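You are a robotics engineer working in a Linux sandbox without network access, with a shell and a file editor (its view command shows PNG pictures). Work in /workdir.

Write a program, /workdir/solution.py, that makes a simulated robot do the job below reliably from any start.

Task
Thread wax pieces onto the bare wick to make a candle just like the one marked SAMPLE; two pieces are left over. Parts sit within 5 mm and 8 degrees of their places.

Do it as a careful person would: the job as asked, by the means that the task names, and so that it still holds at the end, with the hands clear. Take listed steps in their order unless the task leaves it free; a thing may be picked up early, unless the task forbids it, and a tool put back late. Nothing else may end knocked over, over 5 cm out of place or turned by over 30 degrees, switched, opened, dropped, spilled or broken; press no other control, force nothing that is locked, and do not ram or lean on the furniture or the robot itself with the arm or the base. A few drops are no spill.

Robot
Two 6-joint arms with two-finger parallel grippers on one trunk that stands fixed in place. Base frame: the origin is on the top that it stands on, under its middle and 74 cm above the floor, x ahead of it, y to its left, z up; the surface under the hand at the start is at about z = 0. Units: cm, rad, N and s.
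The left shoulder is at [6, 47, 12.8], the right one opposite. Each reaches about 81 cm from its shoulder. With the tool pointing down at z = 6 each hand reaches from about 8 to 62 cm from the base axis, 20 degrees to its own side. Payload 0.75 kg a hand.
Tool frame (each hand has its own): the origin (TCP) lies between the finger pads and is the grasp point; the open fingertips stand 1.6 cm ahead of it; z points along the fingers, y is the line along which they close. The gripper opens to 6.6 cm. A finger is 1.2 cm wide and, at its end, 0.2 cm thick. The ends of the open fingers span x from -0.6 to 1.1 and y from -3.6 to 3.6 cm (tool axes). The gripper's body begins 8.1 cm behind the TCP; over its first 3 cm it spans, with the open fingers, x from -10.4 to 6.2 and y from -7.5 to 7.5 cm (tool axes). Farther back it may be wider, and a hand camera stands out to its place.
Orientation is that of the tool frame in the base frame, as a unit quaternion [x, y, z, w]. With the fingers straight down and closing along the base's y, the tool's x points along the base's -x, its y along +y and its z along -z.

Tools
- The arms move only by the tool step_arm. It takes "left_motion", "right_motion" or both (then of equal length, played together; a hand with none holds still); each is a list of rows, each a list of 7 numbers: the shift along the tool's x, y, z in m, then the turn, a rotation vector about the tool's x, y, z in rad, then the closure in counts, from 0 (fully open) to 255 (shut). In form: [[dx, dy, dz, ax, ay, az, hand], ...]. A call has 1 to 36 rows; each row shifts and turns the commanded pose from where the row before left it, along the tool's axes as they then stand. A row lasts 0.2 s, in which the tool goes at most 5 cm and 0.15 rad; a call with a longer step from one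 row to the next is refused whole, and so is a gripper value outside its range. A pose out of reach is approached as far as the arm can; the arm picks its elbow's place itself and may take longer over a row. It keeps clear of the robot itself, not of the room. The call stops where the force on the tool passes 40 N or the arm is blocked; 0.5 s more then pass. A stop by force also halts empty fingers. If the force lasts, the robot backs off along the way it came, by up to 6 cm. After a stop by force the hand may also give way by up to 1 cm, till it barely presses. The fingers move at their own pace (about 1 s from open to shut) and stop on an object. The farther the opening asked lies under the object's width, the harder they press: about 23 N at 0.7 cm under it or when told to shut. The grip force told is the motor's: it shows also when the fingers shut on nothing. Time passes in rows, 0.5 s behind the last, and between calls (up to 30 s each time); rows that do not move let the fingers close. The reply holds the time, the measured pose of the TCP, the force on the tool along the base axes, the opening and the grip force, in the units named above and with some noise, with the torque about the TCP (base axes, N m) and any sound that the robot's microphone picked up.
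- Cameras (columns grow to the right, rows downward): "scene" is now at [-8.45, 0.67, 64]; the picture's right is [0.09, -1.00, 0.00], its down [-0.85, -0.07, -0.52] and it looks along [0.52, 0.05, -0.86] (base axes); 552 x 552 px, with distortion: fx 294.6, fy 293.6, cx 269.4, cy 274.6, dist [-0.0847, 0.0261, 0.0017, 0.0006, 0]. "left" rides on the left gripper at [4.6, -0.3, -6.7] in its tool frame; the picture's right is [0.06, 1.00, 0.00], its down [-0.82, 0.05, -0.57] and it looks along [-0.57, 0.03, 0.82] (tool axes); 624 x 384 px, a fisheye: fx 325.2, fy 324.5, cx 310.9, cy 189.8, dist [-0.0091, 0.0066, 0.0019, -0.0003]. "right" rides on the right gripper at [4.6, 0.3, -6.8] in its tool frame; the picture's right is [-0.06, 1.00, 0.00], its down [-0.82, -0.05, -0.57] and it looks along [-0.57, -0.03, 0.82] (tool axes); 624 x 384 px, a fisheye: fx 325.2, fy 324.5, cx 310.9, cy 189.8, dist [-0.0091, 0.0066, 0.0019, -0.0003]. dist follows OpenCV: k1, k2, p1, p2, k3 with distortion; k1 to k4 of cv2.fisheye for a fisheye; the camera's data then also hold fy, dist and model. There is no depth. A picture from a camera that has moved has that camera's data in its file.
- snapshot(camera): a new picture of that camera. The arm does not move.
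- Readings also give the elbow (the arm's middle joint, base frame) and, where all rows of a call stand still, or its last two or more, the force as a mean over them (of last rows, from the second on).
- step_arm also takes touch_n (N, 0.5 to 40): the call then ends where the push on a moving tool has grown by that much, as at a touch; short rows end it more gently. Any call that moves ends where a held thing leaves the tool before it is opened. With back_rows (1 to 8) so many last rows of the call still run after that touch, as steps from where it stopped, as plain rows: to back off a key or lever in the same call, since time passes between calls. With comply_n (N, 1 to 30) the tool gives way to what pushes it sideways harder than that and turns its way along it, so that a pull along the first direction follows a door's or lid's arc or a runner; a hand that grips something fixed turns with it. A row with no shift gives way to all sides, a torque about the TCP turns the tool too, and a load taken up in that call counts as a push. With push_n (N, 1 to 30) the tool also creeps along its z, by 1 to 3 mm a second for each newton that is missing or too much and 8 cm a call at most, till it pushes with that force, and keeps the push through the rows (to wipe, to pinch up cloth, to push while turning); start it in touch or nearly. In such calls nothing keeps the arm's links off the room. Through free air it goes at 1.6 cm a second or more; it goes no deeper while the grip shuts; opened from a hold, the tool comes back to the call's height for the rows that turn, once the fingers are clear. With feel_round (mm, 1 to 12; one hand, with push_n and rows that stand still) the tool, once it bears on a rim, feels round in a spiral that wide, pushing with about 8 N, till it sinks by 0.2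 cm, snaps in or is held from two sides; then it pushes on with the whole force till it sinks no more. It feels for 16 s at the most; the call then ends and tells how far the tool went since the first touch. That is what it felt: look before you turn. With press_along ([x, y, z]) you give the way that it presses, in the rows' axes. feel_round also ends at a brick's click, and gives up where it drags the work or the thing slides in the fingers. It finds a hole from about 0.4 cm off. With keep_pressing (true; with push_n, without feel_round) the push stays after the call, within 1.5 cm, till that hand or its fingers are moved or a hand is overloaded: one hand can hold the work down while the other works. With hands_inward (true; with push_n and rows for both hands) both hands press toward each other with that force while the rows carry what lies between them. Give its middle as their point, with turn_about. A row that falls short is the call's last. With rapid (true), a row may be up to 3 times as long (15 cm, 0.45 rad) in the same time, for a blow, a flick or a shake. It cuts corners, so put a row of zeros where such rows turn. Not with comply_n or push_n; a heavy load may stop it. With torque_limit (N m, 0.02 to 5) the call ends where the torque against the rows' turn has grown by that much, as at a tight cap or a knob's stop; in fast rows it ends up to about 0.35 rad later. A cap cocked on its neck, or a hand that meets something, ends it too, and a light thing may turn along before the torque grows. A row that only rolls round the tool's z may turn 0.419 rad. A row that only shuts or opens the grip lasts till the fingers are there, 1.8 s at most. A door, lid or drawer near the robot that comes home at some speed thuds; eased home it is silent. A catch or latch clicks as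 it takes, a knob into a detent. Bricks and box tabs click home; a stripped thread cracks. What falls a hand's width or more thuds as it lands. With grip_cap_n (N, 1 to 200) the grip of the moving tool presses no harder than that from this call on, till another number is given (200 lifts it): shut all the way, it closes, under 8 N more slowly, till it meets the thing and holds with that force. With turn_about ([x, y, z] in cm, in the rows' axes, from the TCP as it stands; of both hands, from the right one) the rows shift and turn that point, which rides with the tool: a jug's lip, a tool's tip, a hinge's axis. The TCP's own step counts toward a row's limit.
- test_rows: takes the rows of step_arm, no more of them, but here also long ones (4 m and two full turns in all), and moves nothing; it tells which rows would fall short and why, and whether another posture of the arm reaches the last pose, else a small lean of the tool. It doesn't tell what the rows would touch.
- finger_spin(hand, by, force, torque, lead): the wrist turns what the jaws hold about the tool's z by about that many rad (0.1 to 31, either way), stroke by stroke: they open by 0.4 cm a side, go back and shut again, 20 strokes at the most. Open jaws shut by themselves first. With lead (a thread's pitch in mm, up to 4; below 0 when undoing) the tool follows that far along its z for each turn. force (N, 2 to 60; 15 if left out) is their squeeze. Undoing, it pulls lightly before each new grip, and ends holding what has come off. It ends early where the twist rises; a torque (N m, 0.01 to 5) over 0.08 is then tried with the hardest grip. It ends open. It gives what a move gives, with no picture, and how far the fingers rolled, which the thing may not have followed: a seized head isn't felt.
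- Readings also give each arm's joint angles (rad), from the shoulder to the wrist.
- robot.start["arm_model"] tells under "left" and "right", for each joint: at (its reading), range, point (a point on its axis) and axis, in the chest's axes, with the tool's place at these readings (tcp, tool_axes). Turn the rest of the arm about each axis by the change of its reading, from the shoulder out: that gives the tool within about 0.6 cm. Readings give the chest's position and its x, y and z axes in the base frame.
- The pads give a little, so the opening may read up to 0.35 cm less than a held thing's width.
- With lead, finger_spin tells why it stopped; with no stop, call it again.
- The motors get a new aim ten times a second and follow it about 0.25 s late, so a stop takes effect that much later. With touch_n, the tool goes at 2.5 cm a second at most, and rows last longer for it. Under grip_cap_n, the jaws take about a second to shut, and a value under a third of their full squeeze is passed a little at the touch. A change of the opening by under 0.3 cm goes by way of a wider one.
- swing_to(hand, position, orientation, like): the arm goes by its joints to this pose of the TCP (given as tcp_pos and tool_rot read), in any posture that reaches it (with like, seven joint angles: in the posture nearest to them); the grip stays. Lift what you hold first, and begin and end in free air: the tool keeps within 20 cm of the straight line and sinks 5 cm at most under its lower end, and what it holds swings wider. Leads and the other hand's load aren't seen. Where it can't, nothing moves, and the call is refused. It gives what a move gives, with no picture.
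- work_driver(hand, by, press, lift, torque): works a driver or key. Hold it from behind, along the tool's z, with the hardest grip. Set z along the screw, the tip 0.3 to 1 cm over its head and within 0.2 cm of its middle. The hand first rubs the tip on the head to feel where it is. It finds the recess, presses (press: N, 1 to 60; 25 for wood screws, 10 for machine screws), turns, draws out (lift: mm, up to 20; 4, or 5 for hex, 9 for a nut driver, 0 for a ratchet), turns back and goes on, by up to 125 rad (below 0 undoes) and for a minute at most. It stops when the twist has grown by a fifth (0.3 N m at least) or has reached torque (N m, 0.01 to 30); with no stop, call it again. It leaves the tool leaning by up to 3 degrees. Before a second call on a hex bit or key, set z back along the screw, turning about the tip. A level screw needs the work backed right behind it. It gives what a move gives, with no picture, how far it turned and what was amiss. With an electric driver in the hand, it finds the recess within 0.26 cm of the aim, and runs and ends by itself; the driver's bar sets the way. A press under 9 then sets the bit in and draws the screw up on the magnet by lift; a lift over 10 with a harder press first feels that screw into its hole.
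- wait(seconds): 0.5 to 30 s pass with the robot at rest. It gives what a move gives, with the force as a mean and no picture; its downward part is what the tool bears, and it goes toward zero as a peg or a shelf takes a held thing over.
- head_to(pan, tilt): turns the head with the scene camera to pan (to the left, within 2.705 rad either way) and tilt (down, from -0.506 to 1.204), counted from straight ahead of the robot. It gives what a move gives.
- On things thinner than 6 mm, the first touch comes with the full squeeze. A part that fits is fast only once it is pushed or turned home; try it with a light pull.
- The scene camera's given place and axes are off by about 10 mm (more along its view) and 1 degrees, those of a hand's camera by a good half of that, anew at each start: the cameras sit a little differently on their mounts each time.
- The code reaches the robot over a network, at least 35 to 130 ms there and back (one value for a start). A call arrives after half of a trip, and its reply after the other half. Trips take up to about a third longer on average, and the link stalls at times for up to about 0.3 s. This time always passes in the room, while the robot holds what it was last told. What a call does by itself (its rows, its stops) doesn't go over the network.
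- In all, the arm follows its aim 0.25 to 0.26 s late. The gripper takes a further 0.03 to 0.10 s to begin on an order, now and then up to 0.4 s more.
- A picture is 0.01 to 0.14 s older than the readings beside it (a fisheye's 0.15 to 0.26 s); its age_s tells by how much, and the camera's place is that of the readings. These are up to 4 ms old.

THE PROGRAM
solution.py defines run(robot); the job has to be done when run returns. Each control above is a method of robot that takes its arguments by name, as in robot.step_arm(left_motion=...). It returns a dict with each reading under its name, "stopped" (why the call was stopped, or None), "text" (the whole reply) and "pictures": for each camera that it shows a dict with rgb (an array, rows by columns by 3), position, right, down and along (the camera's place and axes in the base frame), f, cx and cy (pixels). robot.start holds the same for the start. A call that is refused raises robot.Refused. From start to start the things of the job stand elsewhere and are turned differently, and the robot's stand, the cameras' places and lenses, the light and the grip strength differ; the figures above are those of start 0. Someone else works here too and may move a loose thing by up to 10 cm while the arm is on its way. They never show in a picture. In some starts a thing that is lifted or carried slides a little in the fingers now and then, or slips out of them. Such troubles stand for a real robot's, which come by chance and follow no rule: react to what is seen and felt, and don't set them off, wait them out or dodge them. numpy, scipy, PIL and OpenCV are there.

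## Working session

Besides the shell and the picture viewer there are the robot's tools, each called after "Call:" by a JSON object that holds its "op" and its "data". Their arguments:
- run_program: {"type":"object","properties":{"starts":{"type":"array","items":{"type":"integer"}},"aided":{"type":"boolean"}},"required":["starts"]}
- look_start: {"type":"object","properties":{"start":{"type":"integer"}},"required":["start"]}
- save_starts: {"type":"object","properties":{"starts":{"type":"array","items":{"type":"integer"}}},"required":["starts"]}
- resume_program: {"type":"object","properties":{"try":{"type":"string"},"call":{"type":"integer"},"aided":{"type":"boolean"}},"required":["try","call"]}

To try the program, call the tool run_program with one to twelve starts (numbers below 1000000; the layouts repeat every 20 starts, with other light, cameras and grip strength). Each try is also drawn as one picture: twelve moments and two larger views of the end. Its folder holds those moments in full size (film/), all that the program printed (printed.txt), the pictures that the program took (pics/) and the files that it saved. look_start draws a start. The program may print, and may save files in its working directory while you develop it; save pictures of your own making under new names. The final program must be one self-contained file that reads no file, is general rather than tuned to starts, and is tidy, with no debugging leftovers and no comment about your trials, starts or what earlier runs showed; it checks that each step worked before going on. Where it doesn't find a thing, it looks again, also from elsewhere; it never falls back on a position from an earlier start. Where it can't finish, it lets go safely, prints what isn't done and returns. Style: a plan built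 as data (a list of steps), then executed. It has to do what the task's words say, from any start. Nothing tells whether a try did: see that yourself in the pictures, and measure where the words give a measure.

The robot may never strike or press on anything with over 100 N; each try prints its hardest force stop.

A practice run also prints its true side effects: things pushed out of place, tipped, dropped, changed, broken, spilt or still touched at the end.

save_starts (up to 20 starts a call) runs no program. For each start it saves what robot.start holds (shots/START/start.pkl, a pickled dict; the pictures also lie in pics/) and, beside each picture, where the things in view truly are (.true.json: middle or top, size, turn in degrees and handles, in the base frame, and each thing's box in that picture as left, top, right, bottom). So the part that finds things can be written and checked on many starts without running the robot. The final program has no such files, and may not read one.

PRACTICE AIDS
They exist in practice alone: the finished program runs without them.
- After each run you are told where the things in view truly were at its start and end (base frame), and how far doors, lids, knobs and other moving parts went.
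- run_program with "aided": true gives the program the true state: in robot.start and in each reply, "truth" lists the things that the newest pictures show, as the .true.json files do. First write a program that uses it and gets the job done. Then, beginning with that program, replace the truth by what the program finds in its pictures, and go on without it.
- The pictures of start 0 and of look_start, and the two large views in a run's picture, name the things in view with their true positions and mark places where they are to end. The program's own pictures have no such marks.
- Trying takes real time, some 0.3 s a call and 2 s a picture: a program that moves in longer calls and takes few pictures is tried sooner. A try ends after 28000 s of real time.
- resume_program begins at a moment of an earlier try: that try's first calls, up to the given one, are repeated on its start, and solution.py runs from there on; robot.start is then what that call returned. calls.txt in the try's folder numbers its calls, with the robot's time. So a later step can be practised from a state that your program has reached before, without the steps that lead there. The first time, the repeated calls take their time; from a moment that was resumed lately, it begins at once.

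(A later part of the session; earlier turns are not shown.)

```bash
cd /workdir; cat src/10_geometry.py src/20_camera.py src/30_solids.py
```

```text
from dataclasses import dataclass, field, replace
from itertools import permutations

import cv2
import numpy as np
from scipy import ndimage
from scipy.spatial.transform import Rotation

UP = np.array([0.0, 0.0, 1.0])


def unit(v):
    return v / np.linalg.norm(v, axis=-1, keepdims=True)


def turn(rotvec):
    """The rotation matrix of a rotation vector."""
    return cv2.Rodrigues(np.asarray(rotvec, float))[0]


def rotvec_of(matrix):
    """The rotation vector of a rotation matrix."""
    skew = np.array([matrix[2, 1] - matrix[1, 2], matrix[0, 2] - matrix[2, 0], matrix[1, 0] - matrix[0, 1]]) / 2
    if np.trace(matrix) > 2.99:
        return skew
    return cv2.Rodrigues(matrix)[0].ravel()


def turn_between(a, b):
    """The shortest rotation that takes direction a to direction b."""
    axis = np.cross(a, b)
    size = np.linalg.norm(axis)
    return turn(axis / max(size, 1e-12) * np.arctan2(size, a @ b))


def degrees_between(a, b):
    return float(np.degrees(np.arccos(np.clip(unit(a) @ unit(b), -1, 1))))


def orthonormal(columns):
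    u, _, vt = np.linalg.svd(np.array(columns, float).T)
    return u @ vt


def frame_along(axis):
    """A rotation whose z is the given axis."""
    x = unit(np.cross(np.eye(3)[np.argmin(np.abs(axis))], axis))
    return np.column_stack([x, np.cross(axis, x), axis])


def tool_down(heading, lean):
    """The tool pointing down, its fingers leaning forward toward the heading."""
    return turn(UP * heading) @ np.diag([-1.0, 1.0, -1.0]) @ turn([0, -lean, 0])


# ------------------------------------------------------------------ pictures

# For each colour, in log-chroma round white: the track it takes from gleam to shade,
# how far it strays from that, and the least brightness at which it can be told.
COLOURS = {
    "white": ([(0.0, 0.0), (0.06, -0.07), (0.13, -0.16)], 0.08, 52),
    "red": ([(0.85, 0.02), (1.4, -0.05), (1.1, -0.45)], 0.24, 26),
    "pink": ([(0.37, 0.15), (0.52, 0.12), (0.53, -0.15)], 0.15, 40),
    "purple": ([(0.17, 0.37), (0.28, 0.6), (0.38, 0.3)], 0.17, 26),
    "blue": ([(-0.35, 0.7), (-0.12, 0.45), (0.02, 0.32)], 0.16, 22),
    "green": ([(-0.27, -0.22), (-0.45, -0.38), (-0.15, -0.66)], 0.19, 22),
    "yellow": ([(0.1, -0.68), (0.2, -1.05), (0.33, -1.45)], 0.13, 55),
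    "orange": ([(0.52, -0.5), (0.53, -0.78), (0.72, -1.15)], 0.14, 60),
    "board": ([(-0.2, 0.17), (-0.16, 0.12), (-0.11, 0.06)], 0.08, 45),
}
WOOD_CHROMA = np.array([0.2, -0.38])
CLIPPED = 245    # a channel over this may truly be brighter, so it tells no tint


def soft(x):
    """A ramp from 0 at x = -1 to 1 at x = 1."""
    return np.clip(0.5 + 0.5 * x, 0, 1)


def log_chroma(rgb):
    logs = np.log(rgb + 5.0)
    return np.stack([logs[..., 0] - logs[..., 1], logs[..., 2] - logs[..., 1]], axis=-1)


class Picture:
    """A picture with its lens, and its colours freed of the camera's cast."""

    def __init__(self, data, cast=None):
        self.rgb = data["rgb"].astype(np.float32)
        self.pos = np.array(data["position"], float)
        self.rot = orthonormal([data["right"], data["down"], data["along"]])
        self.focal = np.array([data["f"], data.get("fy", data["f"])])
        self.centre = np.array([data["cx"], data["cy"]])
        self.dist = np.r_[data.get("dist", []), np.zeros(5)]
        self.fisheye = data.get("model") == "fisheye"
        smooth = cv2.GaussianBlur(self.rgb, (0, 0), 0.8)
        self.cast = self.table_cast(smooth) if cast is None else cast
        self.chroma = log_chroma(smooth) - np.float32(self.cast)
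        red, blue = self.chroma[..., 0], self.chroma[..., 1]
        red[(smooth[..., 0] > CLIPPED) & (red < 0)] = 0
        blue[(smooth[..., 1] > CLIPPED) & (blue > 0)] = 0
        self.light = smooth.max(axis=2)
        self.root = np.sqrt(self.rgb + 4)
        self.known = {}

    def table_cast(self, smooth):
        """The chroma of white, judged from the wooden top that fills most of the view."""
        grid = np.mgrid[2:56:0.7, -40:40:0.7, 0:1].reshape(3, -1).T
        local = self.to_camera(grid)
        at = self.pixel(local[local[:, 2] > 0.4 * np.linalg.norm(local, axis=1)])
        colours = self.sample(smooth, at[self.shows(at)])
        chroma = log_chroma(colours[colours.max(axis=1) > 90])
        warm = chroma[chroma[:, 0] - chroma[:, 1] > 0.35]
        return np.median(warm, axis=0) - WOOD_CHROMA if len(warm) > 20 else np.array([0.08, -0.1])

    def to_camera(self, points):
        return (np.asarray(points) - self.pos) @ self.rot

    def to_base(self, points):
        return np.asarray(points) @ self.rot.T + self.pos

    def pixel(self, points):
        """Where points, given in the camera's frame, show in the picture."""
        k = self.dist
        if self.fisheye:
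            off = np.hypot(points[..., 0], points[..., 1]) + 1e-12
            angle = np.arctan2(off, points[..., 2])
            bent = angle * np.polyval([k[3], k[2], k[1], k[0], 1], angle ** 2)
            return points[..., :2] * (bent / off)[..., None] * self.focal + self.centre
        x, y = points[..., 0] / points[..., 2], points[..., 1] / points[..., 2]
        r2 = x * x + y * y
        gain = np.polyval([k[4], k[1], k[0], 1], r2)
        return np.stack([x * gain + 2 * k[2] * x * y + k[3] * (r2 + 2 * x * x),
                         y * gain + k[2] * (r2 + 2 * y * y) + 2 * k[3] * x * y], axis=-1) * self.focal + self.centre

    def ray(self, pixel):
        """The direction, in the camera's frame, that a pixel looks along."""
        flat = (np.asarray(pixel, float) - self.centre) / self.focal
        for _ in range(10):
            depth = np.ones(flat.shape[:-1] + (1,))
            if self.fisheye:
                angle = np.linalg.norm(flat, axis=-1, keepdims=True) + 1e-9
                depth = angle / np.tan(angle)
            ray = unit(np.concatenate([flat, depth], axis=-1))
            flat = flat + (pixel - self.pixel(ray)) / self.focal
        return ray

    def on_level(self, pixel, height):
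        """The point of the base frame at that height which a pixel shows."""
        ray = self.ray(pixel) @ self.rot.T
        return self.pos + ray * (height - self.pos[2]) / ray[..., 2:]

    def shows(self, pixel, margin=1):
        rows, columns = self.rgb.shape[:2]
        x, y = pixel[..., 0], pixel[..., 1]
        return (x >= margin) & (y >= margin) & (x <= columns - 1 - margin) & (y <= rows - 1 - margin)

    @staticmethod
    def sample(image, pixel):
        """The image between its pixels."""
        if image.ndim == 3:
            return np.stack([Picture.sample(image[..., k], pixel) for k in range(image.shape[2])], axis=-1)
        return ndimage.map_coordinates(image, [pixel[..., 1], pixel[..., 0]], order=1, mode="nearest")

    def likeness(self, *colours):
        """For each pixel, from 0 to 1, how much it is of one of these colours."""
        for colour in set(colours) - set(self.known):
            track, stray, least = COLOURS[colour]
            off = np.inf
            for start, end in zip(np.float32(track), np.float32(track[1:])):
                way, rest = end - start, self.chroma - start
                part = np.clip(rest @ way / (way @ way), 0, 1)
                off = np.minimum(off, np.hypot(rest[..., 0] - part * way[0], rest[..., 1] - part * way[1]))
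            self.known[colour] = soft((stray - off) / (0.4 * stray)) * soft((self.light - least) / (0.25 * least))
        return np.max([self.known[colour] for colour in colours], axis=0)


# ------------------------------------------------------------------ round things in pictures

@dataclass(frozen=True)
class Shape:
    """A convex round thing: its rings as (radius, height over its middle)."""
    name: str
    rings: tuple
    holed: bool = True
    half: tuple = None    # where only one half counts: the way to that half, in the camera's frame

    @property
    def radius(self):
        return max(r for r, _ in self.rings)

    @property
    def height(self):
        return 2 * max(z for _, z in self.rings)


def mirrored(*rings):
    return tuple((r, s * z) for r, z in rings for s in (1, -1))


DISC = Shape("disc", mirrored((2.7, 0.55), (2.5, 0.75)))
SMALL_DISC = Shape("small disc", mirrored((2.4, 0.55), (2.2, 0.75)))
BEAD = Shape("bead", mirrored((2.2, 0.52), (1.96, 0.92), (1.3, 1.1)))
CONE = Shape("cone", ((2.0, -1.1), (2.0, -0.12), (0.85, 1.1)))
DISH = Shape("dish", mirrored((5.5, 0.5), (5.4, 0.6)), holed=False)
HOLE_RADIUS, HOLE_SINK = 0.3, 0.1


@dataclass
class Sighting:
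    """Where a round thing is in a camera's frame, and how well the picture bears that out."""
    centre: np.ndarray
    axis: np.ndarray
    support: float = 0.0
    fill: float = 0.0
    hole: float = 1.0

    @property
    def score(self):
        return self.support * self.fill * (0.8 + 0.2 * self.hole)


def outline(shape, centre, axis, count=96):
    """Points of a thing that lie on its outline as the camera sees it, evenly spaced."""
    angles = np.linspace(0, 2 * np.pi, 72, endpoint=False)
    frame = frame_along(axis)
    circle = np.column_stack([np.cos(angles), np.sin(angles)]) @ frame[:, :2].T
    if shape.half is not None:
        circle -= np.outer(np.minimum(circle @ shape.half, 0), shape.half)
    points = np.vstack([centre + r * circle + z * axis for r, z in shape.rings])
    seen = points @ frame_along(unit(centre))
    flat = seen[:, :2] / np.maximum(seen[:, 2:], 0.5)
    hull = cv2.convexHull((1000 * flat).astype(np.float32), returnPoints=False).ravel()
    hull = np.r_[hull, hull[0]]
    way = np.r_[0, np.cumsum(np.linalg.norm(np.diff(flat[hull], axis=0), axis=1))]
    at = np.linspace(0, way[-1], count, endpoint=False)
    return np.column_stack([np.interp(at, way, points[hull, k]) for k in range(3)])


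def outward(pixels):
    along = unit(np.roll(pixels, -1, axis=0) - np.roll(pixels, 1, axis=0))
    normals = np.column_stack([along[:, 1], -along[:, 0]])
    return normals * np.sign(np.sum(normals * (pixels - pixels.mean(axis=0))))


def find_edges(picture, like, pixels, normals, reach):
    """Along each normal, the offset at which the thing's colour ends, and how plain that is."""
    steps = np.arange(-reach - 3, reach + 3.1, 0.5)
    at = pixels[:, None] + steps[:, None] * normals[:, None]
    colour, member = picture.sample(picture.root, at), picture.sample(like, at)
    slope = ndimage.gaussian_filter1d(colour, 1.6, axis=1, order=1) * 2
    shade = unit(ndimage.gaussian_filter1d(colour, 1.6, axis=1))
    brightening = np.sum(slope * shade, axis=2)
    strength = np.sqrt(0.25 * brightening ** 2 + 2 * np.maximum(np.sum(slope ** 2, axis=2) - brightening ** 2, 0))
    member = ndimage.uniform_filter1d(member, 5, axis=1)
    inside, outside = member[:, :-12], member[:, 12:]
    middle = strength[:, 6:-6]
    peak = (middle >= strength[:, 5:-7]) & (middle > strength[:, 7:-5])
    merit = peak * np.tanh(middle / 0.5) * (0.15 + 0.85 * inside) * (1 - 0.75 * outside)
    best = np.argmax(merit * np.exp(-0.5 * (steps[6:-6] / reach) ** 2), axis=1)
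    rows = np.arange(len(best))
    before, here, after = (strength[rows, best + 6 + k] for k in (-1, 0, 1))
    fine = np.clip(0.5 * (before - after) / np.minimum(before - 2 * here + after, -1e-6), -0.5, 0.5)
    return steps[best + 6] + 0.5 * fine, merit[rows, best] * picture.shows(pixels, 2)


def silhouette(picture, shape, sighting):
    mask = np.zeros(picture.light.shape, np.uint8)
    pixels = picture.pixel(outline(shape, sighting.centre, sighting.axis, 48))
    return cv2.fillPoly(mask, [np.round(pixels * 8).astype(np.int32)], 1, shift=3).astype(bool)


def hole_of(shape, centre, axis):
    """The mouth of the hole on the side that faces the camera."""
    return centre - np.sign(axis @ centre) * axis * (shape.height / 2 - HOLE_SINK)


def find_hole(picture, shape, centre, axis, within):
    """The darkest hole-like spot within so many cm of where the hole should be, and its contrast."""
    mouth = hole_of(shape, centre, axis)
    middle = picture.pixel(mouth)
    spokes = picture.pixel(mouth + HOLE_RADIUS * frame_along(axis)[:, :2].T) - middle
    spread = spokes.T @ spokes + 0.8 * np.eye(2)
    reach = within * picture.focal[0] / np.linalg.norm(mouth)
    half = int(2.4 * np.sqrt(np.linalg.eigvalsh(spread)[-1])) + 1
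    size = half + int(reach) + 2
    grid = np.stack(np.meshgrid(*2 * [np.arange(-size, size + 1)]), axis=-1)
    patch = np.log(picture.sample(picture.rgb, grid + middle).mean(axis=2) + 12)
    offsets = grid[size - half:size + half + 1, size - half:size + half + 1]
    radii = np.sqrt(np.sum(offsets @ np.linalg.inv(spread) * offsets, axis=2))
    core, ring = soft((0.8 - radii) / 0.3), soft((radii - 1.5) / 0.2) * soft((2.2 - radii) / 0.2)
    sectors = [ring * (offsets @ way > 0) for way in ((1, 1), (1, -1), (-1, 1), (-1, -1))]
    inner, *outer = (cv2.filter2D(patch, -1, k / k.sum()) for k in [core] + sectors)
    contrast = np.where(np.linalg.norm(grid, axis=2) <= reach + 1, np.min(outer, axis=0) - inner, 0)
    plain = np.maximum(contrast - 0.7 * contrast.max(), 0)
    labels = ndimage.label(plain > 0)[0]
    plain *= labels == labels.ravel()[np.argmax(plain)]
    if plain.sum() == 0:
        return middle, 0.0
    return middle + np.tensordot(plain, grid, 2) / plain.sum(), float(contrast.max())


def fit_outline(picture, like, shape, guess, axis_doubt, depth_doubt=3.0, reaches=(10, 7, 5, 3, 2, 2)):
    """Shifts and tips a guess until the thing's outline and its hole lie where the picture has them."""
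    centre, axis = guess.centre.copy(), guess.axis.copy()
    for reach in reaches:
        points = outline(shape, centre, axis)
        normals = outward(picture.pixel(points))
        if shape.half is not None:
            uncut = (points - centre) @ shape.half > 0.2
            points, normals = points[uncut], normals[uncut]
        offsets, merit = find_edges(picture, like, picture.pixel(points), normals, reach)
        rim = len(points)
        if shape.holed:
            mouth = hole_of(shape, centre, axis)
            spot, contrast = find_hole(picture, shape, centre, axis, 0.11 * reach)
            points, normals = np.vstack([points, mouth, mouth]), np.vstack([normals, np.eye(2)])
            offsets = np.r_[offsets, spot - picture.pixel(mouth)]
            merit = np.r_[merit, 2 * [8 * soft((contrast - 0.25) / 0.15)]]
        pixels = picture.pixel(points)
        tips = frame_along(axis)[:, :2].T
        motions = [np.tile(e, (len(points), 1)) for e in np.eye(3)] + [np.cross(t, points - centre) for t in tips]
        slopes = np.column_stack([np.sum((picture.pixel(points + 1e-3 * m) - pixels) * normals, axis=1) / 1e-3
                                  for m in motions])
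        prior = np.diag([0.3, 0.3, 0.3] + 2 * [1 / axis_doubt])
        prior[:3, :3] += np.outer(unit(centre), unit(centre)) * (1 / depth_doubt - 0.3)
        pull = np.r_[0, 0, 0, tips @ np.cross(axis, guess.axis) / axis_doubt]
        lenient = np.r_[np.ones(rim), np.full(len(points) - rim, 3.0)]
        change = np.zeros(5)
        for spread in np.maximum(0.6, reach * np.array([0.6, 0.4, 0.25, 0.2])):
            weight = np.sqrt(merit) / (1 + ((offsets - slopes @ change) / (spread * lenient)) ** 2) * 0.6 / spread
            change = np.linalg.lstsq(np.vstack([slopes * weight[:, None], prior]),
                                     np.r_[offsets * weight, pull], rcond=None)[0]
        centre, axis = centre + change[:3], turn(change[3:] @ tips) @ axis
        if centre[2] < 3:
            return Sighting(guess.centre, guess.axis)
    left = np.abs(offsets - slopes @ change)
    found = Sighting(centre, axis, float(np.mean((left < 1.0)[:rim] & (merit > 0.08)[:rim])))
    if shape.holed:
        found.hole = float(merit[-1] / 8 * soft((2.5 - np.hypot(*left[rim:])) / 1.0))
    inside = silhouette(picture, shape, found)
    found.fill = float(like[inside].mean()) if inside.any() else 0.0
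    return found


def likely_places(picture, like, shape, guess, within, count=3):
    """Guesses shifted to where a patch of the colour has the thing's outline; within is in cm."""
    pixels = picture.pixel(outline(shape, guess.centre, guess.axis, 48))
    middle = pixels.mean(axis=0)
    half = int(1.3 * np.abs(pixels - middle).max()) + 3
    masks = [cv2.fillPoly(np.zeros((2 * half + 1,) * 2, np.float32),
                          [np.round((pixels - middle) * grow + half).astype(np.int32)], 1) for grow in (0.92, 1.08, 1.3)]
    ring = masks[2] - masks[1]
    kernel = masks[0] / masks[0].sum() - 0.6 * ring / max(ring.sum(), 1)
    match = cv2.filter2D(like.astype(np.float32), -1, kernel, borderType=cv2.BORDER_CONSTANT)
    rows, columns = np.indices(match.shape)
    distance = np.linalg.norm(guess.centre)
    away = np.hypot(columns - middle[0], rows - middle[1]) * distance / picture.focal[0] / within
    match = np.where(away < 1, match - 0.1 * away ** 2, -1)
    places = []
    for _ in range(count):
        row, column = np.unravel_index(np.argmax(match), match.shape)
        if match[row, column] < 0.12:
            break
        swing = turn_between(picture.ray(middle), picture.ray(np.array([column, row], float)))
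        places.append(Sighting(swing @ guess.centre, guess.axis))
        match[np.hypot(columns - column, rows - row) < 0.7 * half] = -1
    return places


def tipped(axis, degrees, count):
    """Axes that lean by so much from the given one, all the way round."""
    frame = frame_along(axis)
    return [turn(np.radians(degrees) * (frame @ [np.cos(a), np.sin(a), 0])) @ axis
            for a in np.linspace(0, 2 * np.pi, count, endpoint=False)]


def sight(picture, like, shape, guess, within, axis_doubt, other_axes=(), depth_doubt=3.0):
    """The best fit of a thing of that likeness and shape near a guess; its score is 0 where there is none."""
    best = Sighting(guess.centre, guess.axis)
    if guess.centre[2] < 3:
        return best
    for axis in (guess.axis, *other_axes):
        for place in likely_places(picture, like, shape, Sighting(guess.centre, axis), within):
            fit = fit_outline(picture, like, shape, place, axis_doubt, depth_doubt)
            if fit.score > 0.15:
                fit = max(fit, fit_outline(picture, like, shape, fit, axis_doubt, depth_doubt), key=lambda f: f.score)
            if fit.score > best.score:
                best = fit
        if best.score > 0.8:
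            break
    return best


# The open finger's outline near its end as the hand's camera sees it (tool frame, the +y finger).
FINGER_EDGE = np.array([(1.4, 4.38, -0.8), (0.9, 3.4, 1.6), (0.9, 3.3, 1.6), (-0.1, 3.3, 1.6), (-0.63, 3.3, -1.5)])


def fit_mount(picture, rot, pos):
    """Corrects the camera's axes and place in the tool frame by where the open fingers show."""
    dark = soft((0.55 * np.percentile(picture.light[:200], 65) - picture.light) / 12).astype(np.float32)
    edges = [FINGER_EDGE * [1, side, 1] for side in (1, -1)]

    def seen(points, change):
        return picture.pixel((points - pos - change[:3]) @ rot @ turn(change[3:]))

    def solve(points, normals, targets, weight, change):
        slopes = np.column_stack([np.sum((seen(points, change + 1e-4 * e) - seen(points, change)) * normals, axis=1)
                                  for e in np.eye(6)]) / 1e-4
        misses = np.sum((targets - seen(points, change)) * normals, axis=1)
        prior = np.diag([2, 2, 2, 150, 150, 150])
        return change + np.linalg.lstsq(np.vstack([slopes * weight[:, None], prior]),
                                        np.r_[misses * weight, -prior @ change], rcond=None)[0]

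    change, corners = np.zeros(6), []
    rows, columns = np.indices(dark.shape)
    for edge in edges:
        corner = seen(edge[2], change)
        wedge = cv2.fillPoly(np.zeros((101, 101), np.uint8), [np.round(seen(edge, change) - corner + 50).astype(np.int32)], 1)
        band = (cv2.dilate(wedge, np.ones((17, 17))) - wedge).astype(np.float32)
        match = cv2.filter2D(dark, -1, wedge / np.float32(wedge.sum()) - band / band.sum())
        match[np.hypot(columns - corner[0], rows - corner[1]) > 70] = -1
        corners += 2 * [np.unravel_index(np.argmax(match), match.shape)[::-1]]
    for _ in range(3):
        change = solve(np.repeat([edge[2] for edge in edges], 2, axis=0), np.tile(np.eye(2), (2, 1)),
                       np.array(corners), np.ones(4), change)
    pieces = [(edge[k], edge[k + 1], edge[[0, 4]].mean(axis=0)) for edge in edges for k in (0, 2, 3)]
    points = np.vstack([np.linspace(a, b, 14)[1:-1] for a, b, _ in pieces])
    for reach in (9, 6, 4, 2, 2):
        pixels, normals = seen(points, change), []
        for a, b, inside in (seen(np.array(piece), change) for piece in pieces):
            normal = unit(b - a)[::-1] * [1, -1]
            normals += 12 * [normal * np.sign(normal @ (a - inside))]
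        offsets, merit = find_edges(picture, dark, pixels, np.array(normals), reach)
        weight = np.sqrt(merit) / (1 + (2 * offsets / reach) ** 2) * 0.4
        change = solve(points, np.array(normals), pixels + offsets[:, None] * normals, weight, change)
    return rot @ turn(change[3:]), pos + change[:3], float(np.mean((np.abs(offsets) < 1) & (merit > 0.1)))
```

```bash
cd /workdir; cat src/35_candle.py src/40_arm.py
```

```text
# ------------------------------------------------------------------ the candle's parts

@dataclass(frozen=True)
class Piece:
    colour: str
    shape: Shape

    def __str__(self):
        return f"{self.colour} {self.shape.name}"


PIECES = [Piece(colour, shape) for shape, colours in (
    (DISC, "blue pink green white"), (SMALL_DISC, "orange"), (BEAD, "white yellow purple green"), (CONE, "red"))
    for colour in colours.split()]
WAX_COLOURS = sorted({piece.colour for piece in PIECES})
DISH_LEVEL = 1.25    # the middle of a dish's plate over the table
WICK_TOP = 17.0      # the wick's tip over that middle
BOARD_HEIGHT = 0.9
MOVED_AT_MOST = 12.0


def height_of(layers):
    """How far the top of a stack is over the middle of its dish."""
    return DISH.height / 2 + sum(piece.shape.height for piece in layers)


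def ridges(picture, foot, axis, heights, offsets, hidden):
    """On a grid along and across an axis, how much a strand as thick as the wick stands out there."""
    side = unit(np.cross(axis, foot))
    step = offsets[1] - offsets[0]
    core, flank = int(round(0.12 / step)), int(round(0.28 / step))
    wide = offsets[0] + step * np.arange(-flank, len(offsets) + flank)
    pixels = picture.pixel(foot + heights[:, None, None] * axis + wide[:, None] * side)
    strip = ndimage.gaussian_filter1d(picture.sample(picture.root, pixels), 1.2, axis=0)
    shade = unit(strip.mean(axis=1, keepdims=True))
    strip = strip - 0.6 * shade * np.sum(strip * shade, axis=2, keepdims=True)
    left, way = strip[:, :len(offsets)], strip[:, 2 * flank:] - strip[:, :len(offsets)]
    size = np.sum(way ** 2, axis=2) + 1e-3
    response = 0
    for k in range(flank - core, flank + core + 1):
        rest = strip[:, k:k + len(offsets)] - left
        part = np.clip(np.sum(rest * way, axis=2) / size, 0, 1)
        response = response + np.tanh(np.linalg.norm(rest - part[..., None] * way, axis=2) / 0.35) / (2 * core + 1)
    shown = picture.shows(pixels) & (picture.sample(hidden, pixels) == 0)
    return response * shown[:, :len(offsets)] * shown[:, 2 * flank:], side


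def find_wick(picture, foot, axis, low, high, within, hidden, slant=0.08):
    """The wick between two heights over a guessed foot, in the camera's frame.

    Gives the normal of the plane through camera and wick, and how plainly the wick stands out."""
    heights, offsets = np.arange(low, high, 0.1), np.arange(-within, within, 0.03)
    response, side = ridges(picture, foot, axis, heights, offsets, hidden.astype(np.float32))
    shown = (response > 0).mean(axis=1) > 0.7
    if shown.sum() < 8:
        return side, 0.0
    heights, response = heights[shown], response[shown]
    middle, rows = heights.mean(), np.arange(len(heights))[:, None]
    slopes = np.linspace(-slant, slant, 41)
    sums = np.array([ndimage.map_coordinates(
        response, np.broadcast_arrays(rows, np.arange(len(offsets)) + slope * (heights[:, None] - middle) / 0.03),
        order=1).mean(axis=0) for slope in slopes])
    merit = sums - 0.02 * (slopes[:, None] / slant) ** 2 - 0.05 * (offsets / within) ** 2
    best_slope, best = np.unravel_index(np.argmax(merit), merit.shape)
    near = np.abs(offsets - offsets[best]) < 0.2
    weight = np.maximum(sums[best_slope] - 0.6 * sums[best_slope, best], 0) * near + 1e-9 * near
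    point = foot + middle * axis + side * (weight @ offsets / weight.sum())
    normal = unit(np.cross(axis + slopes[best_slope] * side, point))
    return normal, float(sums[best_slope, best] - np.median(sums[best_slope]))


def wick_axis(picture, foot, axis, low):
    """The way from a dish's middle to its wick's tip, and how plainly the wick stands out.

    The tip is where the strand no longer stands out or no longer has the colour that it has lower down."""
    nothing = np.zeros(picture.light.shape, np.float32)
    normal, plain = find_wick(picture, foot, axis, low, WICK_TOP - 0.8, 1.6, nothing)
    start, axis = foot - normal * (normal @ foot), unit(axis - normal * (normal @ axis))
    heights, offsets = np.arange(max(low, WICK_TOP - 6), WICK_TOP + 2.3, 0.04), np.arange(-0.06, 0.07, 0.03)
    response, side = ridges(picture, start, axis, heights, offsets, nothing)
    strip = picture.sample(picture.root, picture.pixel(start + heights[:, None, None] * axis + 1.5 * offsets[:, None] * side))
    colour = np.median(strip[heights < max(low + 1, WICK_TOP - 2.5)], axis=0)
    change = ndimage.gaussian_filter1d(strip, 1.0, axis=0) - colour
    change -= 0.6 * unit(colour) * np.sum(change * unit(colour), axis=2, keepdims=True)
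    unlike = np.tanh(np.sqrt(np.sum(change ** 2, axis=2).mean(axis=1)) / 2)
    total = np.cumsum((response.max(axis=1) - 0.4 - 0.7 * unlike) * (heights > WICK_TOP - 4))
    ray = unit(start + (heights[np.argmax(total - np.minimum.accumulate(total))] - 0.1) * axis)
    tip = ray * (ray @ foot - np.sqrt(max(WICK_TOP ** 2 - np.sum(np.cross(ray, foot) ** 2), 0)))
    return unit(tip - foot), plain


def stack_line(picture, foot, axis):
    """The foot and axis near a guess along which the most bands of wax colours are centred."""
    side = unit(np.cross(axis, foot))
    heights, offsets = np.arange(0, WICK_TOP, 0.2), np.arange(-7, 7.01, 0.1)
    pixels = picture.pixel(foot + heights[:, None, None] * axis + offsets[:, None] * side)
    across = np.abs(np.arange(-3.4, 3.41, 0.1))
    kernel = (across < 2.3) / np.sum(across < 2.3) - (across > 2.4) / np.sum(across > 2.4)
    bands = np.array([cv2.filter2D(picture.sample(picture.likeness(colour), pixels), -1, np.tile(kernel / 5, (5, 1)))
                      for colour in WAX_COLOURS if colour != "white"])
    rows, columns = np.arange(len(heights))[:, None], np.flatnonzero(np.abs(offsets) < 3.5)
    slopes = np.linspace(-0.08, 0.08, 17)
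    merit = np.array([bands[:, rows, columns + np.round(slope * heights[:, None] / 0.1).astype(int)].max(axis=1).sum(axis=0)
                      for slope in slopes]) - 20 * slopes[:, None] ** 2
    slope, column = np.unravel_index(np.argmax(ndimage.gaussian_filter(merit, 1)), merit.shape)
    return foot + offsets[columns[column]] * side, unit(axis + slopes[slope] * side)


def band_profile(picture, piece, foot, axis, heights):
    """For a piece standing at each height: how much its front has its colour, and how well its borders fit."""
    side = unit(np.cross(axis, foot))
    front = np.cross(axis, side)
    shape, like = piece.shape, picture.likeness(piece.colour)
    levels = [z + shape.height / 2 for r, z in shape.rings if r == shape.radius]
    levels, arc, flanks = np.linspace(min(levels), max(levels), 5), np.linspace(-60, 60, 9), [-90, 90]

    def mean_at(radius, degrees, rises):
        angles = np.radians(degrees)
        ring = radius * (np.outer(np.cos(angles), front) + np.outer(np.sin(angles), side))
        points = foot + (heights[:, None] + rises)[..., None, None] * axis + ring
        return picture.sample(like, picture.pixel(points)).mean(axis=(1, 2))

    wide = mean_at(shape.radius - 0.25, flanks, levels) - mean_at(shape.radius + 0.25, flanks, levels)
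    below = mean_at(shape.radius, arc, levels[0] - np.array([0.3, 0.5]))
    return mean_at(shape.radius, arc, levels), np.maximum(wide, 0) / 2 + (1 - below) / 2


def read_stack(picture, foot, axis):
    """The pieces on a dish from the bottom up, and how well the worst of them shows."""
    foot, axis = stack_line(picture, foot, axis)
    step = 0.1
    heights = np.arange(-3, WICK_TOP + 3, step)
    best = (0.0, [], 0.0)
    for farther in np.arange(-3, 3.1, 0.75):
        place = foot + farther * unit(foot - axis * (foot @ axis))
        profiles = {piece: band_profile(picture, piece, place, axis, heights) for piece in PIECES}
        stacks = {level: (-0.01 * (height - height_of([])) ** 2, [], 1.0) for level, height in enumerate(heights[:70])}
        for level in range(len(heights)):
            if level not in stacks:
                continue
            total, layers, worst = stacks[level]
            for piece in (piece for piece in PIECES if piece not in layers):
                front, borders = (profile[level] for profile in profiles[piece])
                gain = front * (borders if piece.colour == "white" else 0.5 + borders) - 0.5
                for slip in (-1, 0, 1):
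                    top = level + int(round(piece.shape.height / step)) + slip
                    stack = (total + gain - 0.08 * abs(slip), layers + [piece], min(worst, front))
                    if stack[0] > stacks.get(top, (-np.inf,))[0]:
                        stacks[top] = stack
        best = max(best, *stacks.values(), key=lambda stack: stack[0])
    return best[1], float(best[2])


# ------------------------------------------------------------------ the table in the scene camera

TABLE = np.mgrid[-14:62:0.4, -52:52:0.4]


def places_on_table(picture, like, shape, count):
    """Where on the table, best first, a patch of that likeness has the thing's size."""
    height = shape.height / 2 + BOARD_HEIGHT / 2
    grid = np.stack([*TABLE, np.full(TABLE.shape[1:], height)], axis=-1)
    local = picture.to_camera(grid)
    pixels = picture.pixel(local)
    shown = picture.shows(pixels) & (local[..., 2] > 0.5 * np.linalg.norm(local, axis=-1))
    radii = 0.4 * np.hypot(*np.mgrid[-20:21, -20:21])
    core, ring = radii < shape.radius - 0.1, np.abs(radii - shape.radius - 1.1) < 0.6
    match = cv2.filter2D(picture.sample(like, pixels) * shown, -1, core / core.sum() - 0.8 * ring / ring.sum())
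    places = []
    for _ in range(count):
        best = np.unravel_index(np.argmax(match), match.shape)
        if match[best] < 0.25:
            break
        places.append(grid[best])
        match[np.linalg.norm(grid - grid[best], axis=-1) < 1.5 * shape.radius] = 0
    return places


def covered_by(picture, foot, radius, height):
    """The pixels that an upright cylinder covers."""
    middle = Sighting(picture.to_camera(foot + height / 2 * UP), UP @ picture.rot)
    if middle.centre[2] < 0.3 * np.linalg.norm(middle.centre):
        return np.zeros(picture.light.shape, bool)
    return silhouette(picture, Shape("cylinder", mirrored((radius, height / 2))), middle)


def fit_on_table(picture, like, shape, place, axis_doubt):
    """The middle of a thing near a place on the table, and how well its outline and size fit there."""
    fit = fit_outline(picture, like, shape, Sighting(picture.to_camera(place), UP @ picture.rot), axis_doubt, reaches=(4, 3, 2, 2))
    centre = picture.on_level(picture.pixel(fit.centre), place[2])
    size = np.log(np.linalg.norm(picture.to_camera(centre)) / np.linalg.norm(fit.centre))
    return centre, fit.score * np.exp(-0.5 * (size / 0.15) ** 2)


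def lit(picture):
    return soft((picture.light - 0.65 * np.percentile(picture.light, 70)) / 15)


def find_dishes(picture, layers, old_sample, old_dish):
    """The middles of the sample's dish and of the one with these layers on it; None for one that is not seen."""
    white = picture.likeness("white") * lit(picture)
    stacked = np.maximum(white, picture.likeness(*(colour for colour in WAX_COLOURS if colour != "white")))
    dishes = []
    for place in places_on_table(picture, np.maximum(white, picture.likeness("blue")), DISH, 6):
        centre, score = fit_on_table(picture, stacked if layers else white, DISH, np.r_[place[:2], DISH_LEVEL], 0.02)
        column = covered_by(picture, centre + UP, 2.0, 14)
        shares = [picture.likeness(colour)[column].sum() / (column.sum() + 1) for colour in WAX_COLOURS if colour != "white"]
        dishes.append((centre, score, np.minimum(shares, 0.04).sum() / 0.04))

    def near(dish, old):
        return old is None or np.linalg.norm(dish[0] - old) < MOVED_AT_MOST

    sample = max((dish for dish in dishes if dish[2] > 3.5 and near(dish, old_sample)), key=lambda dish: dish[2], default=[None])
    dish = max((dish for dish in dishes if dish is not sample and dish[1] > 0.3 and near(dish, old_dish)),
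               key=lambda dish: dish[1], default=[None])
    return sample[0], dish[0]


def find_pieces(picture, pieces, hidden):
    """The middles of these loose pieces, leaving out those that are not seen; hidden has a mask for each colour."""
    found = {}
    for colour in WAX_COLOURS:
        alike = [piece for piece in pieces if piece.colour == colour]
        if not alike:
            continue
        like = picture.likeness(colour) * ~hidden[colour] * (lit(picture) if colour == "white" else 1)
        places = places_on_table(picture, like, alike[0].shape, 4 + len(alike))
        fits = [[fit_on_table(picture, like, piece.shape, place, 0.15) for place in places] + 2 * [(None, 0.12)]
                for piece in alike]
        choice = max(permutations(range(len(places) + 2), len(alike)),
                     key=lambda choice: np.prod([fit[k][1] for fit, k in zip(fits, choice)]))
        found.update({piece: fit[k][0] for piece, fit, k in zip(alike, fits, choice) if k < len(places)})
    return found


# ------------------------------------------------------------------ the arms

JOINTS = [0, 1, 3, 4, 5, 6]
# The hand as spheres (x, y, z, radius) in the tool frame, fingers first.
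FINGER_SPHERES = [(x, s * y, z, r) for s in (1, -1) for x, y, z, r in (
    (0.4, 3.5, 1.0, 0.6), (0.2, 3.8, -0.5, 1.0), (0.1, 4.2, -2.3, 1.6),
    (1.5, 4.4, -4.8, 1.5), (-1.5, 4.4, -4.8, 1.5), (0.0, 4.4, -6.8, 2.2))]
HAND_SPHERES = np.array(FINGER_SPHERES + [(0.3, y, -9.3, 2.7) for y in (-5.5, -2.7, 0, 2.7, 5.5)] + [
    (5.3, 0, -8.2, 1.3), (-2.6, 0, -8.6, 0.9), (-8.5, 0, -12, 3.2), (-5, 0, -12, 2), (0, 0, -12.5, 3.6), (0, 0, -16.5, 3.8)])
LINK_RADIUS = 4.2
OPEN_WIDTH = 6.6
FRICTION = np.array([0.008, 0.012, 0.009, 0.005, 0.005, 0.009])    # how far each joint trails its command
RUN_UP = 1.5


class Trouble(Exception):
    """A step did not work; the message says what was seen."""


class Arm:
    """One arm: its kinematics, its last command and its last readings."""

    def __init__(self, robot, side):
        self.robot, self.side = robot, side
        model = robot.start["arm_model"][side]
        chest = np.array(robot.start["chest position"], float)
        axes = orthonormal(robot.start["chest axes"])
        self.at = np.array(model["at"])[JOINTS]
        self.limits = np.array(model["range"])[JOINTS]
        self.points = np.array(model["point"])[JOINTS] @ axes.T + chest
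        self.axes = unit(np.array(model["axis"])[JOINTS] @ axes.T)
        self.tcp_at = axes @ model["tcp"] + chest
        self.rot_at = axes @ orthonormal(model["tool_axes"])
        self.shoulder = self.points[1]
        self.grip = 0
        self.lag = self.way = None
        self.creep = np.zeros(3)    # from where the joints read at the end of a move to where the hand then settles
        self.read(robot.start)
        self.aim_at_reading()

    def read(self, reply):
        self.pos = np.array(reply[self.side + "_tcp_pos"], float)
        self.rot = Rotation.from_quat(reply[self.side + "_tool_rot"]).as_matrix()
        self.q = np.array(reply[self.side + "_joint angles"], float)[JOINTS]
        self.width = reply[self.side + "_width"]

    def aim_at_reading(self):
        """Takes the readings for the commanded pose, which is near enough until it is pinned down again."""
        self.aim_pos, self.aim_rot, self.aim_q = self.pos.copy(), self.rot.copy(), self.q.copy()
        self.adrift = True

    def pin_down(self):
        """Commands the present aim outright, since rows only count from the command before."""
        self.read(self.robot.swing_to(hand=self.side, position=self.aim_pos.tolist(),
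                                      orientation=Rotation.from_matrix(self.aim_rot).as_quat().tolist(),
                                      like=np.insert(self.aim_q, 2, 0).tolist()))
        self.adrift = False
        note("  pinned", self.side, self.pos - self.aim_pos, ((self.q - self.aim_q) * 1000).round())  # DEV

    def forward(self, q):
        """The TCP, the tool's axes, and each joint's point and axis at these angles."""
        rot, shift, points, axes = np.eye(3), np.zeros(3), [], []
        for point, axis, angle in zip(self.points, self.axes, q - self.at):
            point, axis = rot @ point + shift, rot @ axis
            step = turn(axis * angle)
            rot, shift = step @ rot, step @ (shift - point) + point
            points.append(point)
            axes.append(axis)
        return rot @ self.tcp_at + shift, rot @ self.rot_at, np.array(points), np.array(axes)

    def heading_to(self, point):
        return float(np.arctan2(point[1] - self.shoulder[1], point[0] - self.shoulder[0]))

    def solve(self, pos, rot, seed=None):
        """Joint angles for a pose, or None where the arm does not reach it."""
        if seed is None:
            sign = self.axes[0][2]
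            waist = self.at[0] + sign * (self.heading_to(pos) - self.heading_to(self.points[4]))
            seed = np.array([waist, 0.1, 1.7, 0.0, 1.2, 0.0])
            _, level, _, axes = self.forward(seed)
            wanted = turn_between(rot[:, 2], level[:, 2]) @ rot[:, 0]
            seed[5] = np.arctan2(np.cross(level[:, 0], wanted) @ axes[5], level[:, 0] @ wanted)
        q = np.array(seed, float)
        for _ in range(40):
            tcp, now, points, axes = self.forward(q)
            error = np.r_[pos - tcp, rotvec_of(rot @ now.T)]
            if np.abs(error).max() < 1e-5:
                q[5] = (q[5] + np.pi) % (2 * np.pi) - np.pi
                inside = (q > self.limits[:, 0] + 0.04) & (q < self.limits[:, 1] - 0.04)
                return q if inside.all() and q[4] > 0.15 and q[2] > 0.3 else None
            step = np.linalg.lstsq(np.vstack([np.cross(axes, tcp - points).T, axes.T]), error, rcond=None)[0]
            q += step * min(1.0, 0.4 / np.abs(step).max())
        return None

    def spheres(self, q):
        """The hand, the forearm and the upper arm as spheres in the base frame."""
        tcp, rot, points, _ = self.forward(q)
        links = np.vstack([np.linspace(points[4], points[2], 8), np.linspace(points[2], points[1], 7)[1:5]])
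        return np.vstack([np.column_stack([HAND_SPHERES[:, :3] @ rot.T + tcp, HAND_SPHERES[:, 3]]),
                          np.column_stack([links, np.full(len(links), LINK_RADIUS)])])

    def joint_line(self, q0, q1, step=3.6):
        """Joint angles from q0 to q1, each within one row of the one before."""
        poses = [self.forward(q)[:2] for q in np.linspace(q0, q1, 7)]
        rows = max(max(np.linalg.norm(b[0] - a[0]) / step, np.linalg.norm(rotvec_of(b[1] @ a[1].T)) / 0.12)
                   for a, b in zip(poses, poses[1:]))
        return list(np.linspace(q0, q1, int(np.ceil(6 * rows)) + 2)[1:])

    def straight(self, q0, pos, rot, step):
        """Joint angles that take the TCP from q0 straight to a pose, or None."""
        start, start_rot = self.forward(q0)[:2]
        swing = rotvec_of(rot @ start_rot.T)
        count = int(np.ceil(max(np.linalg.norm(pos - start) / step, np.linalg.norm(swing) / 0.1, 1e-3)))
        path = [q0]
        for part in np.linspace(0, 1, count + 1)[1:]:
            q = self.solve(start + part * (pos - start), turn(part * swing) @ start_rot, path[-1])
            if q is None or np.abs(q - path[-1]).max() > 0.6:
                return None
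            path.append(q)
        return path[1:]

    def rows(self, path):
        pos, rot, rows = self.aim_pos, self.aim_rot, []
        for q in path:
            next_pos, next_rot = self.forward(q)[:2]
            rows.append([float(v) for v in (*rot.T @ (next_pos - pos) / 100, *rotvec_of(rot.T @ next_rot), self.grip)])
            pos, rot = next_pos, next_rot
        return rows

    def would_reach(self, path):
        return "fall short" not in self.robot.test_rows(**{self.side + "_motion": self.rows(path)})["text"]

    def send(self, path, **options):
        """One call through these joint angles; gives why it fell short, or None."""
        reply = self.robot.step_arm(**{self.side + "_motion": self.rows(path)}, **options)
        self.read(reply)
        self.aim_q = path[-1]
        self.aim_pos, self.aim_rot = self.forward(self.aim_q)[:2]
        reason = reply["stopped"] or ("out of reach" if "out of reach" in reply["text"] else None)
        if reason:
            self.aim_at_reading()
        elif np.linalg.norm(self.pos - self.aim_pos) > 3.5 or np.abs(self.q - self.aim_q).max() > 0.15:
            return "held back"
        return reason

    def follow(self, path, **options):
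        """Moves through these joint angles and comes to rest at the last."""
        path = list(path) + [path[-1]]
        for first in range(0, len(path), 36):
            reason = self.send(path[first:first + 36], **options)
            if reason:
                raise Trouble(f"the {self.side} arm fell short ({reason})")

    def go_straight(self, pos, rot, step=2.0, **options):
        path = self.straight(self.aim_q, pos, rot, step)
        if path is None:
            raise Trouble(f"the {self.side} arm does not reach that far")
        self.follow(path, **options)

    def slide(self, shift, step=2.0, **options):
        """Shifts the commanded pose, so that the hand keeps its lag."""
        self.go_straight(self.aim_pos + shift, self.aim_rot, step, **options)

    def come_down_to(self, pos, rot, within, tries=4):
        """Brings the readings to a pose, each joint arriving the way it will go on downward.

        Friction then holds every joint back by the same amount each time, so that the lag can be allowed for."""
        pos = pos - self.creep
        goal = self.solve(pos, rot, self.aim_q)
        above, below = (self.solve(pos + way * RUN_UP * UP, rot, goal) for way in (1, -1))
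        if goal is None or above is None or below is None:
            raise Trouble(f"the {self.side} arm does not reach that far")
        if self.lag is None:
            self.way = np.where(below - goal < 0.002, -1, 1)
            self.lag = self.way * FRICTION
        back = -self.way * np.maximum(np.abs(above - goal), 2.8 * FRICTION)
        for attempt in range(tries):
            aim = goal + self.lag
            self.follow(self.joint_line(self.aim_q, aim + back, 2.5) + [aim + part * back for part in (1, 0.6, 0.3, 0.1, 0)])
            miss = np.linalg.norm(self.forward(self.q)[0] - pos)
            self.lag = self.lag + (0.7 if miss < 0.25 else 1) * (goal - self.q)
            note("  come down", attempt, self.forward(self.q)[0] - pos, "lag", (self.lag * 1000).round(), self.way)  # DEV
            if miss < within:
                break

    def stand(self):
        self.send([self.aim_q])

    def set_width(self, width):
        self.grip = int(round(255 * (1 - width / OPEN_WIDTH)))
        self.stand()

    def holds(self, shape, within=0.6):
        return abs(self.width + 0.15 - 2 * shape.radius) < within


class Hand(Arm):
    """An arm with the camera that rides on it."""

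    def __init__(self, robot, side):
        super().__init__(robot, side)
        picture = Picture(robot.start["pictures"][side])
        self.cast = picture.cast
        self.given_mount = self.rot_at.T @ picture.rot, self.rot_at.T @ (picture.pos - self.tcp_at)
        self.mount = fit_mount(picture, *self.given_mount)
        self.up = UP          # how the true upright looks to this hand at the wick
        self.uprights = []    # and how it looked from each heading so far

    def look(self):
        """A new picture, placed by the mount as the fingers show it; notes the tool's pose at that time."""
        picture = Picture(self.robot.snapshot(camera=self.side)["pictures"][self.side], self.cast)
        if self.grip == 0 and self.width > OPEN_WIDTH - 0.1 and self.mount[2] < 0.9:
            self.mount = max(self.mount, fit_mount(picture, *self.given_mount), key=lambda mount: mount[2])
        self.rot = picture.rot @ self.given_mount[0].T
        self.pos = picture.pos - self.rot @ self.given_mount[1]
        self.creep = np.clip(self.pos - self.forward(self.q)[0], -0.3, 0.3)
        picture.rot, picture.pos = self.rot @ self.mount[0], self.pos + self.rot @ self.mount[1]
        return picture

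    def to_tool(self, sighting):
        """The middle and the axis, in the tool frame, of a thing that this camera saw."""
        return self.mount[0] @ sighting.centre + self.mount[1], self.mount[0] @ sighting.axis

    def from_tool(self, centre, axis):
        return Sighting((centre - self.mount[1]) @ self.mount[0], axis @ self.mount[0])


def gaps(spheres, cylinders):
    """For each sphere, how far it is from the nearest upright cylinder (x, y, radius, top)."""
    cylinders = np.asarray(cylinders, float)
    aside = np.linalg.norm(spheres[:, None, :2] - cylinders[:, :2], axis=2) - cylinders[:, 2]
    above = spheres[:, None, 2] - cylinders[:, 3]
    outside = np.hypot(np.maximum(aside, 0), np.maximum(above, 0))
    return (outside + np.minimum(np.maximum(aside, above), 0)).min(axis=1) - spheres[:, 3]


def gap_between(a, b):
    return float((np.linalg.norm(a[:, None, :3] - b[:, :3], axis=2) - a[:, None, 3] - b[:, 3]).min())
```

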